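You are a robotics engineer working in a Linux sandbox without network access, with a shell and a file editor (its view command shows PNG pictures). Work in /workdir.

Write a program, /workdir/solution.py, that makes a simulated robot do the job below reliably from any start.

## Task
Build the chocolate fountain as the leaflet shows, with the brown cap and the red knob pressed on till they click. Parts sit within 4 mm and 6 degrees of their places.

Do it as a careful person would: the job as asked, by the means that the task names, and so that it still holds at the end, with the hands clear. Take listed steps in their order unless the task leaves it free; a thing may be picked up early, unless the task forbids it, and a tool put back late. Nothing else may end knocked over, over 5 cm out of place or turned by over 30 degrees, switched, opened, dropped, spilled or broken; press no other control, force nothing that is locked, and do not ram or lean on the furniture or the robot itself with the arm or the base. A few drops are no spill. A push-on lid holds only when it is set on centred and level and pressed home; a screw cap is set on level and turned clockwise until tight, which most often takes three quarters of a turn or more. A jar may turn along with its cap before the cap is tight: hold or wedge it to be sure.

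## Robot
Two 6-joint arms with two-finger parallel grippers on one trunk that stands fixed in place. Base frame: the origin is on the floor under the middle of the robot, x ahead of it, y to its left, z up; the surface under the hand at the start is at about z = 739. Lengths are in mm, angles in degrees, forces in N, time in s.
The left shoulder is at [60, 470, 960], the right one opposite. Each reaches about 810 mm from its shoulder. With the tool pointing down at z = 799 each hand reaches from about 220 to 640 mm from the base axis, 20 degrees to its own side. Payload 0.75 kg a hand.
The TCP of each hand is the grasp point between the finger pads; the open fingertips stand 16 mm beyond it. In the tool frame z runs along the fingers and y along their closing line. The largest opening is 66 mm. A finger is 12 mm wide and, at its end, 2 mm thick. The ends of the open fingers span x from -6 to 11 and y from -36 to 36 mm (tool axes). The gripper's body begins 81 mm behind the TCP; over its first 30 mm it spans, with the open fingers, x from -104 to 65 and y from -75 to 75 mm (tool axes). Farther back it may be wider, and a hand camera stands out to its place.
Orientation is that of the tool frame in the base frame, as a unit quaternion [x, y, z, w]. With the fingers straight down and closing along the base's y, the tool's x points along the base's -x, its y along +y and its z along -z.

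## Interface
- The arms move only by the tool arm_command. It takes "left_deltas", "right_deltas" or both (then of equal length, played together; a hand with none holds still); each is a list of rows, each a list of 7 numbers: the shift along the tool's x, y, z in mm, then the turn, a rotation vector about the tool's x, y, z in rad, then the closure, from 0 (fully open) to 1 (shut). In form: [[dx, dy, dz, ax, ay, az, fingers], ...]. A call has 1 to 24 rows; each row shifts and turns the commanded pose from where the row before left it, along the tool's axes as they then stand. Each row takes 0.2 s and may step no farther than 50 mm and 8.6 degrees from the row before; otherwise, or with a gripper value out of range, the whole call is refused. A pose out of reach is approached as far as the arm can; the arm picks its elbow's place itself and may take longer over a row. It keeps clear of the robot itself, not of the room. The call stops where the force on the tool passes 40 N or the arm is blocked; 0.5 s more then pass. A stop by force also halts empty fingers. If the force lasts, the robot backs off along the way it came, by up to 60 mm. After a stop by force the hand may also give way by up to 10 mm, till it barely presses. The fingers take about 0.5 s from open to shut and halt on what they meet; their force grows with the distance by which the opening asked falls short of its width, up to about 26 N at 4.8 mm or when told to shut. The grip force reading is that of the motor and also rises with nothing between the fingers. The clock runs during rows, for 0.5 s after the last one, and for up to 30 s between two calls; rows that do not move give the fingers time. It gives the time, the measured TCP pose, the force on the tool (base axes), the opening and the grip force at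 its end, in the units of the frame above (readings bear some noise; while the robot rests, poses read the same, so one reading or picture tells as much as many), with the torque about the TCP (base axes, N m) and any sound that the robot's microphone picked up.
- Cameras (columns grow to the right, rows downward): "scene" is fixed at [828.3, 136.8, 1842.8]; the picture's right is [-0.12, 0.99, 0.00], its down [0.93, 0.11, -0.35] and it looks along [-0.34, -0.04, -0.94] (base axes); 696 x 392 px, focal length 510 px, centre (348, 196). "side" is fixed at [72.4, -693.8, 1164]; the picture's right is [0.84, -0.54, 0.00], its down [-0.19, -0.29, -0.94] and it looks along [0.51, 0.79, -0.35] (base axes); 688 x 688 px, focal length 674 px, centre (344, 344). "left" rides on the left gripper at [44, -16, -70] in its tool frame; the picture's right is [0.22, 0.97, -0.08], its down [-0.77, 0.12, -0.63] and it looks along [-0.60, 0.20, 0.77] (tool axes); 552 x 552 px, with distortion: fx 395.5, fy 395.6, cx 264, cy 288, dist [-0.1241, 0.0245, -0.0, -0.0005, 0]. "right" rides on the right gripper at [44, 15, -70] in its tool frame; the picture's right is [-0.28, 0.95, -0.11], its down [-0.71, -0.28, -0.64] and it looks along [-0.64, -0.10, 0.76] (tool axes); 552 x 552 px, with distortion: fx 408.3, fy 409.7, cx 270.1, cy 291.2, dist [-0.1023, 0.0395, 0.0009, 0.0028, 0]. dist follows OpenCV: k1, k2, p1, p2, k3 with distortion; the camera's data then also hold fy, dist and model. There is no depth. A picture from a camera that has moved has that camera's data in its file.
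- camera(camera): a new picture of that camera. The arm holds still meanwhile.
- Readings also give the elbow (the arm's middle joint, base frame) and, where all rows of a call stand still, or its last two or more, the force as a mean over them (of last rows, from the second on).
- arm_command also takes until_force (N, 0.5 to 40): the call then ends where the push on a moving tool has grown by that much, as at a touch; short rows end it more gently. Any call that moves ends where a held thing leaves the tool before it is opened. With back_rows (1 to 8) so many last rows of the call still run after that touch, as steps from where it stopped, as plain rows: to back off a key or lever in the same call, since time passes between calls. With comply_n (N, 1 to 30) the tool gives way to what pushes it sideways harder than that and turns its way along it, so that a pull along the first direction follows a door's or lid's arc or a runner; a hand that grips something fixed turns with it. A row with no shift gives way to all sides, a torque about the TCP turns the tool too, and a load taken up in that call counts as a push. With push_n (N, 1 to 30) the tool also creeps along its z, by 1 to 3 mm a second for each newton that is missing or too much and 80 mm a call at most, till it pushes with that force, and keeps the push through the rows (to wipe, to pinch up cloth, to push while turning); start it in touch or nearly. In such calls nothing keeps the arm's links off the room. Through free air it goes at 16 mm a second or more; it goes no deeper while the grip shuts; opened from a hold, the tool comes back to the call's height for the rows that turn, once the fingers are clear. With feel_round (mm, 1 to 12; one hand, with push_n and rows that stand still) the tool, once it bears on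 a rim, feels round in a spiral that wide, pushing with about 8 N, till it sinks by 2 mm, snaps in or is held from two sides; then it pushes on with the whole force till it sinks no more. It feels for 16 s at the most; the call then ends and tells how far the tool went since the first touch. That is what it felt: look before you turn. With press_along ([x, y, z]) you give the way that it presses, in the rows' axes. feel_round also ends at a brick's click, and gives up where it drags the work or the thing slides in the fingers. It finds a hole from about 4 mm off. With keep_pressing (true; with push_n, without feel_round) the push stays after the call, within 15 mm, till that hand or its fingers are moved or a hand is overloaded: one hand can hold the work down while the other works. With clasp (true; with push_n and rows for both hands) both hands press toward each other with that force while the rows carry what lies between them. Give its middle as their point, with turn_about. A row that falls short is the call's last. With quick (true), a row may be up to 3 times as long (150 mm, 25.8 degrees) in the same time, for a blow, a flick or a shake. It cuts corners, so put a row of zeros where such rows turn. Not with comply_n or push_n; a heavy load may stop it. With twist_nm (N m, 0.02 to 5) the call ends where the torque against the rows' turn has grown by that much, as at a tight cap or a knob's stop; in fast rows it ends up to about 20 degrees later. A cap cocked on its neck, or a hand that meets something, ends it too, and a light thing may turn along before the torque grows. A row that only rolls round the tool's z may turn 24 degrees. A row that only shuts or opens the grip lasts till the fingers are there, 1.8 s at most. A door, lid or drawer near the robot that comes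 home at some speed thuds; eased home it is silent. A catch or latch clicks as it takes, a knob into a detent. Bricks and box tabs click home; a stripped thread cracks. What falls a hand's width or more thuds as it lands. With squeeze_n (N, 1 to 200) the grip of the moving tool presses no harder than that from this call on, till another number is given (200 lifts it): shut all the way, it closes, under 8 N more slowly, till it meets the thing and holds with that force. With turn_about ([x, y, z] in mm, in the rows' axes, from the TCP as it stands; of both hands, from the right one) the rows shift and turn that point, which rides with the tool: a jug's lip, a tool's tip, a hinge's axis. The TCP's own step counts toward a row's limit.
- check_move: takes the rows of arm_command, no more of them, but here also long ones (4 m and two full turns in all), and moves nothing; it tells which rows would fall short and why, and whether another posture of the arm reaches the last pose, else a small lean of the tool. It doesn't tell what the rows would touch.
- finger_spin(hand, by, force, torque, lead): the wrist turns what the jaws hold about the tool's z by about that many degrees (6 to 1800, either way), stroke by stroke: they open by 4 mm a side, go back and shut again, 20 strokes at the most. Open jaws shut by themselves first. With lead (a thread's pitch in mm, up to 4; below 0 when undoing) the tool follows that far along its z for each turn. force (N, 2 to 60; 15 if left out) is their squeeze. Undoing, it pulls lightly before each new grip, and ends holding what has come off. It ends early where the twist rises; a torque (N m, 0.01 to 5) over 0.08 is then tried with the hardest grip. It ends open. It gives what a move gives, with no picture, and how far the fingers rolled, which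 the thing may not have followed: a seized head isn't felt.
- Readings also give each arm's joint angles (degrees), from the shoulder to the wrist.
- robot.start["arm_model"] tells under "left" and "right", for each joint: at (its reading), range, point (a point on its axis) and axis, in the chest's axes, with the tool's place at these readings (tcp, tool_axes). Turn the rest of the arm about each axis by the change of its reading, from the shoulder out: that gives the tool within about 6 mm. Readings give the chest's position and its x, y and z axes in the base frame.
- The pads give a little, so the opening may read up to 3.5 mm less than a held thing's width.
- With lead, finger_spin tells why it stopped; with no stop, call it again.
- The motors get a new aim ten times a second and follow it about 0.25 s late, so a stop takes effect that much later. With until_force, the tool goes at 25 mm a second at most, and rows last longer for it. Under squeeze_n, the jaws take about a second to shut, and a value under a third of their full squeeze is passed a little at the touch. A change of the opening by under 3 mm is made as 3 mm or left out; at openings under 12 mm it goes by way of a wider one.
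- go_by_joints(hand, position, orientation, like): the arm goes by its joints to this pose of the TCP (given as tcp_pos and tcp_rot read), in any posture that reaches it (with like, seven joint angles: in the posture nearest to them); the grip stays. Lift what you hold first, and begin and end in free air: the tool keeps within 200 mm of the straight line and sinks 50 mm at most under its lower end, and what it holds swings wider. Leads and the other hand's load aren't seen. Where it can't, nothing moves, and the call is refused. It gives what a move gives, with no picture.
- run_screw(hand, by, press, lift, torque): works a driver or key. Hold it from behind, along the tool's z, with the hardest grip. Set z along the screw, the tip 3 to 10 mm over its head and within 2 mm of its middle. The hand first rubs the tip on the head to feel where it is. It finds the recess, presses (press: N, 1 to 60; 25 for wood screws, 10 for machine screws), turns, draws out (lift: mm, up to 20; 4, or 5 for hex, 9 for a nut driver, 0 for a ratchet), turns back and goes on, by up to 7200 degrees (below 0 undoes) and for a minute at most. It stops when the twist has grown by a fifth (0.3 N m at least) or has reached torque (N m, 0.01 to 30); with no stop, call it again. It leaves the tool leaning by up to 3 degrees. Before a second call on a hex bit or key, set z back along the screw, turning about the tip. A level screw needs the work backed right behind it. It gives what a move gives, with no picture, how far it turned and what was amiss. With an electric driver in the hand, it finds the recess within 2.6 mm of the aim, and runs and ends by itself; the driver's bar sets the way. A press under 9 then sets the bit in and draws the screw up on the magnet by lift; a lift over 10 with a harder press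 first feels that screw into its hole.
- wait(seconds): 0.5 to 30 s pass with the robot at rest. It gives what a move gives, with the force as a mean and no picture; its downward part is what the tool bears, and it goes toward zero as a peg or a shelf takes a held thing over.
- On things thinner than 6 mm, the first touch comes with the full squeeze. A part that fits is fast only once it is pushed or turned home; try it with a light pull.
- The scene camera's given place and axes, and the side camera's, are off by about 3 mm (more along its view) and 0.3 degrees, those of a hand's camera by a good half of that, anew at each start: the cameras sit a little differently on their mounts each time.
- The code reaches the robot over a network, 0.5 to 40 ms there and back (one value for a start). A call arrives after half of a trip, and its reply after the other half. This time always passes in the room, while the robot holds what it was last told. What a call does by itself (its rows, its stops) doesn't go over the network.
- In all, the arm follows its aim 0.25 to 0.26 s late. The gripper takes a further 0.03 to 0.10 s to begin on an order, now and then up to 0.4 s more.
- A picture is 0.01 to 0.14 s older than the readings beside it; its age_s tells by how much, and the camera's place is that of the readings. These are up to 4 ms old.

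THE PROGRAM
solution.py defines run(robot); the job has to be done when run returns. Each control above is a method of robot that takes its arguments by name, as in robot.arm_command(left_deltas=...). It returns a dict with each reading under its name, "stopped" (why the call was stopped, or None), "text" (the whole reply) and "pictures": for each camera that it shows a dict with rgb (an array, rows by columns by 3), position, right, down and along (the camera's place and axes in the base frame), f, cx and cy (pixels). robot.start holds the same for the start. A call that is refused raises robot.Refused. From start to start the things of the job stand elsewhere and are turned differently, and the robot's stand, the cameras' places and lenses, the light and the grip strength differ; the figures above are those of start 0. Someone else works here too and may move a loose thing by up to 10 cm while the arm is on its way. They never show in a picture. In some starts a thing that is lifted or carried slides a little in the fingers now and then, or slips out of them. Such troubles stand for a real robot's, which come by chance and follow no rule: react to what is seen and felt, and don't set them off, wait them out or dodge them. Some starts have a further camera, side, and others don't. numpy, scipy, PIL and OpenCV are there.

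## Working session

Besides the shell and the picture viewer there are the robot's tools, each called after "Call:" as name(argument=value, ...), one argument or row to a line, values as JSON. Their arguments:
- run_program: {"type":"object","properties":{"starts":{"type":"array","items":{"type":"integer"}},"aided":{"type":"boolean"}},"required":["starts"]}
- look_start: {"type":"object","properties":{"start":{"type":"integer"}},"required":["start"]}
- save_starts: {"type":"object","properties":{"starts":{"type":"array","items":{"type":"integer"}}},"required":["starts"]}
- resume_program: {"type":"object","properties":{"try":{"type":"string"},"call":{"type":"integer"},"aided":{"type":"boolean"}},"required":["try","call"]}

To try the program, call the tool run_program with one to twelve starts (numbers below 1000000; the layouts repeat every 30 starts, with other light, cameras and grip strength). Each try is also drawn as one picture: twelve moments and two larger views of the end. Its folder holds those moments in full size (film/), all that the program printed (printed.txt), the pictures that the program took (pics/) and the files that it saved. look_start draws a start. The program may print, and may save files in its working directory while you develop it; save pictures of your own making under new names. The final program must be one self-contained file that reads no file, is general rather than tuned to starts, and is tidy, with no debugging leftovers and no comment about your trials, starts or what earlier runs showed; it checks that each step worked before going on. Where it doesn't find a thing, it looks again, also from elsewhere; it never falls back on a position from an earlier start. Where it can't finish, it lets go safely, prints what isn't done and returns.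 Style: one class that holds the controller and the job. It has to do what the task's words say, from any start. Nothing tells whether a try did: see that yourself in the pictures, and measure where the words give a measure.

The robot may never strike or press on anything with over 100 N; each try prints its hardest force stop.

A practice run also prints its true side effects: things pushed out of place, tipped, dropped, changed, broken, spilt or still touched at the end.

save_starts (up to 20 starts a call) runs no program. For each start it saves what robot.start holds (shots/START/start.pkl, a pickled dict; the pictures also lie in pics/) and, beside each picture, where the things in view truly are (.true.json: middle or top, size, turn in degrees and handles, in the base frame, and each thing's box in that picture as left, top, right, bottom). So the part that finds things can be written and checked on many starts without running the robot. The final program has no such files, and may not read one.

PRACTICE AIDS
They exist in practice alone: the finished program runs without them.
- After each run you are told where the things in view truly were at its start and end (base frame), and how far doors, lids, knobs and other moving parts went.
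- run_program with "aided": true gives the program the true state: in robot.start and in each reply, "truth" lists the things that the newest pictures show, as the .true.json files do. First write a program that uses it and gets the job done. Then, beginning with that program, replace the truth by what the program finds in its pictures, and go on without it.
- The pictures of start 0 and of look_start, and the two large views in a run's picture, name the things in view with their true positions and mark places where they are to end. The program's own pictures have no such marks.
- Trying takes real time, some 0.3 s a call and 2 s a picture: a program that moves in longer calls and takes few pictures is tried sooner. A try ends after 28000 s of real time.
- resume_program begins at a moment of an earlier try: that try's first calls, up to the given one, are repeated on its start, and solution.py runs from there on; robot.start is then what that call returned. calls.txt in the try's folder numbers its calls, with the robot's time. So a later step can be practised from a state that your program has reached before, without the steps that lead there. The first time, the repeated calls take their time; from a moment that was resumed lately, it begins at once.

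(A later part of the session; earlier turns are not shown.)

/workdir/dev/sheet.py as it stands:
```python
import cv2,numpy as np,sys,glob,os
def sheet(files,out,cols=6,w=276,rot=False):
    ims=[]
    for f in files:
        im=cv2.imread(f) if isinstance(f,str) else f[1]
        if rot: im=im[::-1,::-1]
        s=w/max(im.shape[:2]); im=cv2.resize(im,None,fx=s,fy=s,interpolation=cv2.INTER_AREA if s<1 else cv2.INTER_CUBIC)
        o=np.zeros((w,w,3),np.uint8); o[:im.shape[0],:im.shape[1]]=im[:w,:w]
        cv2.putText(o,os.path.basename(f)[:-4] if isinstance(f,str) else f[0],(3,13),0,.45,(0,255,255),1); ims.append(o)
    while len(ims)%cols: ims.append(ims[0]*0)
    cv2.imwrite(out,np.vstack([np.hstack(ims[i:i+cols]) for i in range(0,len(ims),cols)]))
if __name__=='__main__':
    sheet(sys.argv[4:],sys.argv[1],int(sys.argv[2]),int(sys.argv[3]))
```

Call:
run_program(
  starts=[0,1,2,5,9,12,16,21,26,28],
  aided=true,
)

```text
start 0: the program ran to its end; ended at 31 s after 40 calls; force stops 0; side effects: none; picture: runs/010_start0/film.png
truly, at the start (base frame, mm): fountain base middle [491.0, 108.0, 783.0], turned -77.0 degrees; fountain basin middle [398.0, 323.0, 756.0], turned -71.0 degrees; shaft seal middle [386.0, 601.0, 744.0], turned -80.0 degrees; tower tube middle [534.0, 437.0, 804.0], turned 179.0 degrees; long spacer middle [460.0, -296.0, 755.0], turned -73.0 degrees; large tier middle [577.0, -150.0, 753.0], turned -79.0 degrees; short spacer middle [391.0, 499.0, 751.0], turned -4.0 degrees; medium tier middle [418.0, -178.0, 753.0], turned 161.0 degrees; short spacer middle [700.0, 405.0, 751.0], turned -128.0 degrees; small tier middle [599.0, -277.0, 753.0], turned 53.0 degrees; tower crown middle [607.0, 385.0, 752.0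], turned -92.0 degrees; white auger middle [534.0, 313.0, 829.0], turned -23.0 degrees; auger guide middle [603.0, 123.0, 754.0], turned -128.0 degrees; skewer cup middle [729.0, -255.0, 773.0], turned -145.0 degrees; auger cap middle [273.0, 88.0, 749.0], turned -177.0 degrees; switch knob middle [314.0, 25.0, 747.0], turned 35.0 degrees
truly, at the end (base frame, mm): fountain base middle [491.0, 108.0, 783.0], turned -77.0 degrees; fountain basin middle [398.0, 323.0, 756.0], turned -71.0 degrees; shaft seal middle [386.0, 601.0, 744.0], turned -80.0 degrees; tower tube middle [534.0, 437.0, 804.0], turned 179.0 degrees; long spacer middle [460.0, -296.0, 755.0], turned -73.0 degrees; large tier middle [577.0, -150.0, 753.0], turned -79.0 degrees; short spacer middle [391.0, 499.0, 751.0], turned -4.0 degrees; medium tier middle [418.0, -178.0, 753.0], turned 161.0 degrees; short spacer middle [700.0, 405.0, 751.0], turned -128.0 degrees; small tier middle [599.0, -277.0, 753.0], turned 53.0 degrees; tower crown middle [607.0, 385.0, 752.0], turned -92.0 degrees; white auger middle [534.0, 313.0, 829.0], turned -23.0 degrees; auger guide middle [603.0, 123.0, 754.0], turned -128.0 degrees; skewer cup middle [729.0, -255.0, 773.0], turned -145.0 degrees; auger cap middle [273.0, 88.0, 749.0], turned -177.0 degrees; switch knob middle [314.0, 25.0, 747.0], turned 35.0 degrees

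start 1: the program ran to its end; ended at 29 s after 40 calls; force stops 0; side effects: none; picture: runs/010_start1/film.png
truly, at the start (base frame, mm): fountain base middle [552.0, -27.0, 788.0], turned 66.0 degrees; fountain basin middle [410.0, 216.0, 761.0], turned -94.0 degrees; shaft seal middle [422.0, 456.0, 750.0], turned -169.0 degrees; tower tube middle [579.0, 386.0, 809.0], turned 10.0 degrees; long spacer middle [651.0, -344.0, 761.0], turned -170.0 degrees; large tier middle [453.0, -306.0, 759.0], turned -93.0 degrees; short spacer middle [685.0, 518.0, 757.0], turned -29.0 degrees; medium tier middle [596.0, -222.0, 759.0], turned -90.0 degrees; short spacer middle [358.0, -18.0, 757.0], turned -22.0 degrees; small tier middle [443.0, -421.0, 759.0], turned 102.0 degrees; tower crown middle [375.0, -149.0, 757.0], turned 92.0 degrees; white auger middle [692.0, 198.0, 833.0], turned 120.0 degrees; auger guide middle [587.0, 268.0, 759.0], turned -26.0 degrees; skewer cup middle [786.0, -341.0, 778.0], turned 37.0 degrees; auger cap middle [322.0, -151.0, 755.0], turned -131.0 degrees; switch knob middle [415.0, 357.0, 753.0], turned 81.0 degrees
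truly, at the end (base frame, mm): fountain base middle [552.0, -27.0, 788.0], turned 66.0 degrees; fountain basin middle [410.0, 216.0, 761.0], turned -94.0 degrees; shaft seal middle [422.0, 456.0, 750.0], turned -169.0 degrees; tower tube middle [579.0, 386.0, 809.0], turned 10.0 degrees; long spacer middle [651.0, -344.0, 761.0], turned -170.0 degrees; large tier middle [453.0, -306.0, 759.0], turned -93.0 degrees; short spacer middle [685.0, 518.0, 757.0], turned -29.0 degrees; medium tier middle [596.0, -222.0, 759.0], turned -90.0 degrees; short spacer middle [358.0, -18.0, 757.0], turned -22.0 degrees; small tier middle [443.0, -421.0, 759.0], turned 102.0 degrees; tower crown middle [375.0, -149.0, 757.0], turned 92.0 degrees; white auger middle [692.0, 198.0, 833.0], turned 120.0 degrees; auger guide middle [587.0, 268.0, 759.0], turned -26.0 degrees; skewer cup middle [786.0, -341.0, 778.0], turned 37.0 degrees; auger cap middle [322.0, -151.0, 755.0], turned -131.0 degrees; switch knob middle [415.0, 357.0, 753.0], turned 81.0 degrees

start 2: the program ran to its end; ended at 29 s after 40 calls; force stops 0; side effects: none; picture: runs/010_start2/film.png
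truly, at the start (base frame, mm): fountain base middle [463.0, -12.0, 788.0], turned -180.0 degrees; fountain basin middle [417.0, 218.0, 761.0], turned -169.0 degrees; shaft seal middle [278.0, 436.0, 749.0], turned 39.0 degrees; tower tube middle [573.0, 245.0, 809.0], turned 10.0 degrees; long spacer middle [409.0, 426.0, 761.0], turned -147.0 degrees; large tier middle [456.0, -260.0, 758.0], turned -110.0 degrees; short spacer middle [588.0, 442.0, 756.0], turned -38.0 degrees; medium tier middle [391.0, -410.0, 758.0], turned 159.0 degrees; short spacer middle [665.0, 243.0, 756.0], turned -117.0 degrees; small tier middle [667.0, -382.0, 758.0], turned -42.0 degrees; tower crown middle [690.0, -492.0, 757.0], turned 53.0 degrees; white auger middle [559.0, 159.0, 834.0], turned 103.0 degrees; auger guide middle [290.0, -114.0, 759.0], turned -15.0 degrees; skewer cup middle [597.0, -217.0, 778.0], turned 22.0 degrees; auger cap middle [315.0, 9.0, 754.0], turned -1.0 degrees; switch knob middle [309.0, -172.0, 752.0], turned 27.0 degrees
truly, at the end (base frame, mm): fountain base middle [463.0, -12.0, 788.0], turned -180.0 degrees; fountain basin middle [417.0, 218.0, 761.0], turned -169.0 degrees; shaft seal middle [278.0, 436.0, 749.0], turned 39.0 degrees; tower tube middle [573.0, 245.0, 809.0], turned 10.0 degrees; long spacer middle [409.0, 426.0, 761.0], turned -147.0 degrees; large tier middle [456.0, -260.0, 758.0], turned -110.0 degrees; short spacer middle [588.0, 442.0, 756.0], turned -38.0 degrees; medium tier middle [391.0, -410.0, 758.0], turned 159.0 degrees; short spacer middle [665.0, 243.0, 756.0], turned -117.0 degrees; small tier middle [667.0, -382.0, 758.0], turned -42.0 degrees; tower crown middle [690.0, -492.0, 757.0], turned 53.0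 degrees; white auger middle [559.0, 159.0, 834.0], turned 103.0 degrees; auger guide middle [290.0, -114.0, 759.0], turned -15.0 degrees; skewer cup middle [597.0, -217.0, 778.0], turned 22.0 degrees; auger cap middle [315.0, 9.0, 754.0], turned -1.0 degrees; switch knob middle [309.0, -172.0, 752.0], turned 27.0 degrees

start 5: the program ran to its end; ended at 30 s after 40 calls; force stops 0; side effects: none; picture: runs/010_start5/film.png
truly, at the start (base frame, mm): fountain base middle [460.0, -32.0, 778.0], turned -80.0 degrees; fountain basin middle [385.0, 193.0, 751.0], turned -75.0 degrees; shaft seal middle [343.0, 382.0, 739.0], turned -23.0 degrees; tower tube middle [575.0, 191.0, 800.0], turned -140.0 degrees; long spacer middle [663.0, -337.0, 751.0], turned -166.0 degrees; large tier middle [357.0, -277.0, 748.0], turned 149.0 degrees; short spacer middle [406.0, 335.0, 746.0], turned -99.0 degrees; medium tier middle [445.0, -416.0, 748.0], turned -177.0 degrees; short spacer middle [476.0, 441.0, 746.0], turned 42.0 degrees; small tier middle [475.0, -240.0, 748.0], turned 121.0 degrees; tower crown middle [617.0, 316.0, 747.0], turned -25.0 degrees; white auger middle [732.0, 416.0, 824.0], turned 39.0 degrees; auger guide middle [332.0, 9.0, 749.0], turned 0.0 degrees; skewer cup middle [499.0, -325.0, 768.0], turned -40.0 degrees; auger cap middle [574.0, -51.0, 744.0], turned -82.0 degrees; switch knob middle [320.0, -149.0, 743.0], turned 166.0 degrees
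truly, at the end (base frame, mm): fountain base middle [460.0, -32.0, 778.0], turned -80.0 degrees; fountain basin middle [385.0, 193.0, 751.0], turned -75.0 degrees; shaft seal middle [343.0, 382.0, 739.0], turned -23.0 degrees; tower tube middle [575.0, 191.0, 800.0], turned -140.0 degrees; long spacer middle [663.0, -337.0, 751.0], turned -166.0 degrees; large tier middle [357.0, -277.0, 748.0], turned 149.0 degrees; short spacer middle [406.0, 335.0, 746.0], turned -99.0 degrees; medium tier middle [445.0, -416.0, 748.0], turned -177.0 degrees; short spacer middle [476.0, 441.0, 746.0], turned 42.0 degrees; small tier middle [475.0, -240.0, 748.0], turned 121.0 degrees; tower crown middle [617.0, 316.0, 747.0], turned -25.0 degrees; white auger middle [732.0, 416.0, 824.0], turned 39.0 degrees; auger guide middle [332.0, 9.0, 749.0], turned 0.0 degrees; skewer cup middle [499.0, -325.0, 768.0], turned -40.0 degrees; auger cap middle [574.0, -51.0, 744.0], turned -82.0 degrees; switch knob middle [320.0, -149.0, 743.0], turned 166.0 degrees

start 9: the program ran to its end; ended at 29 s after 40 calls; force stops 0; side effects: none; picture: runs/010_start9/film.png
truly, at the start (base frame, mm): fountain base middle [531.0, 30.0, 794.0], turned -100.0 degrees; fountain basin middle [409.0, 293.0, 766.0], turned 97.0 degrees; shaft seal middle [418.0, 560.0, 754.0], turned 17.0 degrees; tower tube middle [607.0, 301.0, 816.0], turned 137.0 degrees; long spacer middle [348.0, -11.0, 766.0], turned 158.0 degrees; large tier middle [375.0, -213.0, 763.0], turned -90.0 degrees; short spacer middle [595.0, 424.0, 761.0], turned -46.0 degrees; medium tier middle [563.0, -309.0, 763.0], turned -136.0 degrees; short spacer middle [368.0, -351.0, 761.0], turned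 101.0 degrees; small tier middle [582.0, -157.0, 763.0], turned 52.0 degrees; tower crown middle [398.0, 38.0, 762.0], turned 111.0 degrees; white auger middle [743.0, 386.0, 841.0], turned -29.0 degrees; auger guide middle [369.0, 431.0, 764.0], turned 78.0 degrees; skewer cup middle [769.0, -293.0, 783.0], turned -58.0 degrees; auger cap middle [479.0, 424.0, 759.0], turned -59.0 degrees; switch knob middle [377.0, 108.0, 757.0], turned 111.0 degrees
truly, at the end (base frame, mm): fountain base middle [531.0, 30.0, 794.0], turned -100.0 degrees; fountain basin middle [409.0, 293.0, 766.0], turned 97.0 degrees; shaft seal middle [418.0, 560.0, 754.0], turned 17.0 degrees; tower tube middle [607.0, 301.0, 816.0], turned 137.0 degrees; long spacer middle [348.0, -11.0, 766.0], turned 158.0 degrees; large tier middle [375.0, -213.0, 763.0], turned -90.0 degrees; short spacer middle [595.0, 424.0, 761.0], turned -46.0 degrees; medium tier middle [563.0, -309.0, 763.0], turned -136.0 degrees; short spacer middle [368.0, -351.0, 761.0], turned 101.0 degrees; small tier middle [582.0, -157.0, 763.0], turned 52.0 degrees; tower crown middle [398.0, 38.0, 762.0], turned 111.0 degrees; white auger middle [743.0, 386.0, 841.0], turned -29.0 degrees; auger guide middle [369.0, 431.0, 764.0], turned 78.0 degrees; skewer cup middle [769.0, -293.0, 783.0], turned -58.0 degrees; auger cap middle [479.0, 424.0, 759.0], turned -59.0 degrees; switch knob middle [377.0, 108.0, 757.0], turned 111.0 degrees

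start 12: the program ran to its end; ended at 30 s after 40 calls; force stops 0; side effects: none; picture: runs/010_start12/film.png
truly, at the start (base frame, mm): fountain base middle [448.0, 117.0, 782.0], turned -91.0 degrees; fountain basin middle [402.0, 388.0, 753.0], turned -96.0 degrees; shaft seal middle [307.0, 526.0, 742.0], turned -125.0 degrees; tower tube middle [555.0, 459.0, 803.0], turned -120.0 degrees; long spacer middle [572.0, -4.0, 753.0], turned -80.0 degrees; large tier middle [324.0, -106.0, 751.0], turned -97.0 degrees; short spacer middle [378.0, 605.0, 749.0], turned -176.0 degrees; medium tier middle [508.0, -104.0, 751.0], turned 137.0 degrees; short spacer middle [609.0, 584.0, 749.0], turned -87.0 degrees; small tier middle [469.0, -289.0, 751.0], turned 22.0 degrees; tower crown middle [317.0, -290.0, 750.0], turned -16.0 degrees; white auger middle [551.0, 295.0, 828.0], turned 90.0 degrees; auger guide middle [300.0, 116.0, 751.0], turned 170.0 degrees; skewer cup middle [618.0, -254.0, 771.0], turned -11.0 degrees; auger cap middle [523.0, 565.0, 747.0], turned -139.0 degrees; switch knob middle [316.0, 232.0, 745.0], turned 127.0 degrees
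truly, at the end (base frame, mm): fountain base middle [448.0, 117.0, 782.0], turned -91.0 degrees; fountain basin middle [402.0, 388.0, 753.0], turned -96.0 degrees; shaft seal middle [307.0, 526.0, 742.0], turned -125.0 degrees; tower tube middle [555.0, 459.0, 803.0], turned -120.0 degrees; long spacer middle [572.0, -4.0, 753.0], turned -80.0 degrees; large tier middle [324.0, -106.0, 751.0], turned -97.0 degrees; short spacer middle [378.0, 605.0, 749.0], turned -176.0 degrees; medium tier middle [508.0, -104.0, 751.0], turned 137.0 degrees; short spacer middle [609.0, 584.0, 749.0], turned -87.0 degrees; small tier middle [469.0, -289.0, 751.0], turned 22.0 degrees; tower crown middle [317.0, -290.0, 750.0], turned -16.0 degrees; white auger middle [551.0, 295.0, 828.0], turned 90.0 degrees; auger guide middle [300.0, 116.0, 751.0], turned 170.0 degrees; skewer cup middle [618.0, -254.0, 771.0], turned -11.0 degrees; auger cap middle [523.0, 565.0, 747.0], turned -139.0 degrees; switch knob middle [316.0, 232.0, 745.0], turned 127.0 degrees

start 16: the program ran to its end; ended at 29 s after 40 calls; force stops 0; side effects: none; picture: runs/010_start16/film.png
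truly, at the start (base frame, mm): fountain base middle [571.0, -44.0, 778.0], turned -94.0 degrees; fountain basin middle [385.0, 276.0, 750.0], turned -102.0 degrees; shaft seal middle [666.0, 307.0, 738.0], turned 8.0 degrees; tower tube middle [731.0, 331.0, 800.0], turned -82.0 degrees; long spacer middle [376.0, 466.0, 750.0], turned 124.0 degrees; large tier middle [500.0, -242.0, 747.0], turned -76.0 degrees; short spacer middle [646.0, 459.0, 746.0], turned 130.0 degrees; medium tier middle [373.0, -226.0, 747.0], turned 171.0 degrees; short spacer middle [354.0, -338.0, 746.0], turned 85.0 degrees; small tier middle [479.0, -400.0, 747.0], turned -24.0 degrees; tower crown middle [520.0, 474.0, 746.0], turned -55.0 degrees; white auger middle [554.0, 286.0, 825.0], turned -32.0 degrees; auger guide middle [407.0, 37.0, 748.0], turned 111.0 degrees; skewer cup middle [687.0, -295.0, 768.0], turned -82.0 degrees; auger cap middle [302.0, -3.0, 744.0], turned -57.0 degrees; switch knob middle [533.0, 190.0, 742.0], turned -156.0 degrees
truly, at the end (base frame, mm): fountain base middle [571.0, -44.0, 778.0], turned -94.0 degrees; fountain basin middle [385.0, 276.0, 750.0], turned -102.0 degrees; shaft seal middle [666.0, 307.0, 738.0], turned 8.0 degrees; tower tube middle [731.0, 331.0, 800.0], turned -82.0 degrees; long spacer middle [376.0, 466.0, 750.0], turned 124.0 degrees; large tier middle [500.0, -242.0, 747.0], turned -76.0 degrees; short spacer middle [646.0, 459.0, 746.0], turned 130.0 degrees; medium tier middle [373.0, -226.0, 747.0], turned 171.0 degrees; short spacer middle [354.0, -338.0, 746.0], turned 85.0 degrees; small tier middle [479.0, -400.0, 747.0], turned -24.0 degrees; tower crown middle [520.0, 474.0, 746.0], turned -55.0 degrees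; white auger middle [554.0, 286.0, 825.0], turned -32.0 degrees; auger guide middle [407.0, 37.0, 748.0], turned 111.0 degrees; skewer cup middle [687.0, -295.0, 768.0], turned -82.0 degrees; auger cap middle [302.0, -3.0, 744.0], turned -57.0 degrees; switch knob middle [533.0, 190.0, 742.0], turned -156.0 degrees

start 21: the program ran to its end; ended at 29 s after 40 calls; force stops 0; side effects: none; picture: runs/010_start21/film.png
truly, at the start (base frame, mm): fountain base middle [544.0, 110.0, 777.0], turned -35.0 degrees; fountain basin middle [423.0, 312.0, 748.0], turned -108.0 degrees; shaft seal middle [435.0, 462.0, 737.0], turned 94.0 degrees; tower tube middle [614.0, 322.0, 798.0], turned 113.0 degrees; long spacer middle [390.0, 79.0, 748.0], turned 132.0 degrees; large tier middle [404.0, -156.0, 746.0], turned 104.0 degrees; short spacer middle [604.0, -328.0, 744.0], turned -128.0 degrees; medium tier middle [561.0, -174.0, 746.0], turned -16.0 degrees; short spacer middle [384.0, 177.0, 744.0], turned -174.0 degrees; small tier middle [495.0, -283.0, 746.0], turned -83.0 degrees; tower crown middle [519.0, 609.0, 744.0], turned 176.0 degrees; white auger middle [501.0, 521.0, 823.0], turned -137.0 degrees; auger guide middle [671.0, 407.0, 746.0], turned 51.0 degrees; skewer cup middle [675.0, -225.0, 766.0], turned -130.0 degrees; auger cap middle [735.0, 441.0, 742.0], turned -137.0 degrees; switch knob middle [544.0, -45.0, 740.0], turned 165.0 degrees
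truly, at the end (base frame, mm): fountain base middle [544.0, 110.0, 777.0], turned -35.0 degrees; fountain basin middle [423.0, 312.0, 748.0], turned -108.0 degrees; shaft seal middle [435.0, 462.0, 737.0], turned 94.0 degrees; tower tube middle [614.0, 322.0, 798.0], turned 113.0 degrees; long spacer middle [390.0, 79.0, 748.0], turned 132.0 degrees; large tier middle [404.0, -156.0, 746.0], turned 104.0 degrees; short spacer middle [604.0, -328.0, 744.0], turned -128.0 degrees; medium tier middle [561.0, -174.0, 746.0], turned -16.0 degrees; short spacer middle [384.0, 177.0, 744.0], turned -174.0 degrees; small tier middle [495.0, -283.0, 746.0], turned -83.0 degrees; tower crown middle [519.0, 609.0, 744.0], turned 176.0 degrees; white auger middle [501.0, 521.0, 823.0], turned -137.0 degrees; auger guide middle [671.0, 407.0, 746.0], turned 51.0 degrees; skewer cup middle [675.0, -225.0, 766.0], turned -130.0 degrees; auger cap middle [735.0, 441.0, 742.0], turned -137.0 degrees; switch knob middle [544.0, -45.0, 740.0], turned 165.0 degrees

start 26: the program ran to its end; ended at 30 s after 40 calls; force stops 0; side effects: none; picture: runs/010_start26/film.png
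truly, at the start (base frame, mm): fountain base middle [526.0, -97.0, 785.0], turned 118.0 degrees; fountain basin middle [469.0, 137.0, 758.0], turned -169.0 degrees; shaft seal middle [563.0, 359.0, 746.0], turned -72.0 degrees; tower tube middle [734.0, 241.0, 806.0], turned 121.0 degrees; long spacer middle [752.0, 358.0, 758.0], turned -174.0 degrees; large tier middle [590.0, -302.0, 755.0], turned -94.0 degrees; short spacer middle [397.0, 17.0, 754.0], turned -43.0 degrees; medium tier middle [418.0, -318.0, 755.0], turned -107.0 degrees; short spacer middle [630.0, 272.0, 754.0], turned 92.0 degrees; small tier middle [506.0, -462.0, 755.0], turned -106.0 degrees; tower crown middle [363.0, -491.0, 754.0], turned 127.0 degrees; white auger middle [665.0, 116.0, 830.0], turned 6.0 degrees; auger guide middle [426.0, 329.0, 756.0], turned 68.0 degrees; skewer cup middle [705.0, -492.0, 775.0], turned 120.0 degrees; auger cap middle [391.0, -135.0, 752.0], turned 6.0 degrees; switch knob middle [346.0, -193.0, 750.0], turned 49.0 degrees
truly, at the end (base frame, mm): fountain base middle [526.0, -97.0, 785.0], turned 118.0 degrees; fountain basin middle [469.0, 137.0, 758.0], turned -169.0 degrees; shaft seal middle [563.0, 359.0, 746.0], turned -72.0 degrees; tower tube middle [734.0, 241.0, 806.0], turned 121.0 degrees; long spacer middle [752.0, 358.0, 758.0], turned -174.0 degrees; large tier middle [590.0, -302.0, 755.0], turned -94.0 degrees; short spacer middle [397.0, 17.0, 754.0], turned -43.0 degrees; medium tier middle [418.0, -318.0, 755.0], turned -107.0 degrees; short spacer middle [630.0, 272.0, 754.0], turned 92.0 degrees; small tier middle [506.0, -462.0, 755.0], turned -106.0 degrees; tower crown middle [363.0, -491.0, 754.0], turned 127.0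 degrees; white auger middle [665.0, 116.0, 830.0], turned 6.0 degrees; auger guide middle [426.0, 329.0, 756.0], turned 68.0 degrees; skewer cup middle [705.0, -492.0, 775.0], turned 120.0 degrees; auger cap middle [391.0, -135.0, 752.0], turned 6.0 degrees; switch knob middle [346.0, -193.0, 750.0], turned 49.0 degrees

start 28: the program ran to its end; ended at 29 s after 40 calls; force stops 0; side effects: none; picture: runs/010_start28/film.png
truly, at the start (base frame, mm): fountain base middle [436.0, 138.0, 790.0], turned -77.0 degrees; fountain basin middle [365.0, 347.0, 762.0], turned -85.0 degrees; shaft seal middle [341.0, 583.0, 751.0], turned 172.0 degrees; tower tube middle [561.0, 332.0, 811.0], turned -92.0 degrees; long spacer middle [606.0, 543.0, 762.0], turned 97.0 degrees; large tier middle [365.0, -84.0, 760.0], turned -166.0 degrees; short spacer middle [398.0, 520.0, 758.0], turned -56.0 degrees; medium tier middle [494.0, -224.0, 760.0], turned -10.0 degrees; short spacer middle [480.0, -56.0, 758.0], turned 157.0 degrees; small tier middle [641.0, -216.0, 760.0], turned 123.0 degrees; tower crown middle [693.0, 381.0, 759.0], turned -97.0 degrees; white auger middle [513.0, 402.0, 835.0], turned -35.0 degrees; auger guide middle [314.0, 168.0, 760.0], turned -76.0 degrees; skewer cup middle [709.0, -314.0, 779.0], turned 84.0 degrees; auger cap middle [355.0, -234.0, 756.0], turned 44.0 degrees; switch knob middle [336.0, 25.0, 754.0], turned 173.0 degrees
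truly, at the end (base frame, mm): fountain base middle [436.0, 138.0, 790.0], turned -77.0 degrees; fountain basin middle [365.0, 347.0, 762.0], turned -85.0 degrees; shaft seal middle [341.0, 583.0, 751.0], turned 172.0 degrees; tower tube middle [561.0, 332.0, 811.0], turned -92.0 degrees; long spacer middle [606.0, 543.0, 762.0], turned 97.0 degrees; large tier middle [365.0, -84.0, 760.0], turned -166.0 degrees; short spacer middle [398.0, 520.0, 758.0], turned -56.0 degrees; medium tier middle [494.0, -224.0, 760.0], turned -10.0 degrees; short spacer middle [480.0, -56.0, 758.0], turned 157.0 degrees; small tier middle [641.0, -216.0, 760.0], turned 123.0 degrees; tower crown middle [693.0, 381.0, 759.0], turned -97.0 degrees; white auger middle [513.0, 402.0, 835.0], turned -35.0 degrees; auger guide middle [314.0, 168.0, 760.0], turned -76.0 degrees; skewer cup middle [709.0, -314.0, 779.0], turned 84.0 degrees; auger cap middle [355.0, -234.0, 756.0], turned 44.0 degrees; switch knob middle [336.0, 25.0, 754.0], turned 173.0 degrees
```

```bash
cd /workdir && export OMP_NUM_THREADS=1 && python3 dev/sheet.py tmp/a.png 5 380 $(ls runs/010_start26/pics/*.png | tail -20)
```

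```text
(no output)
```

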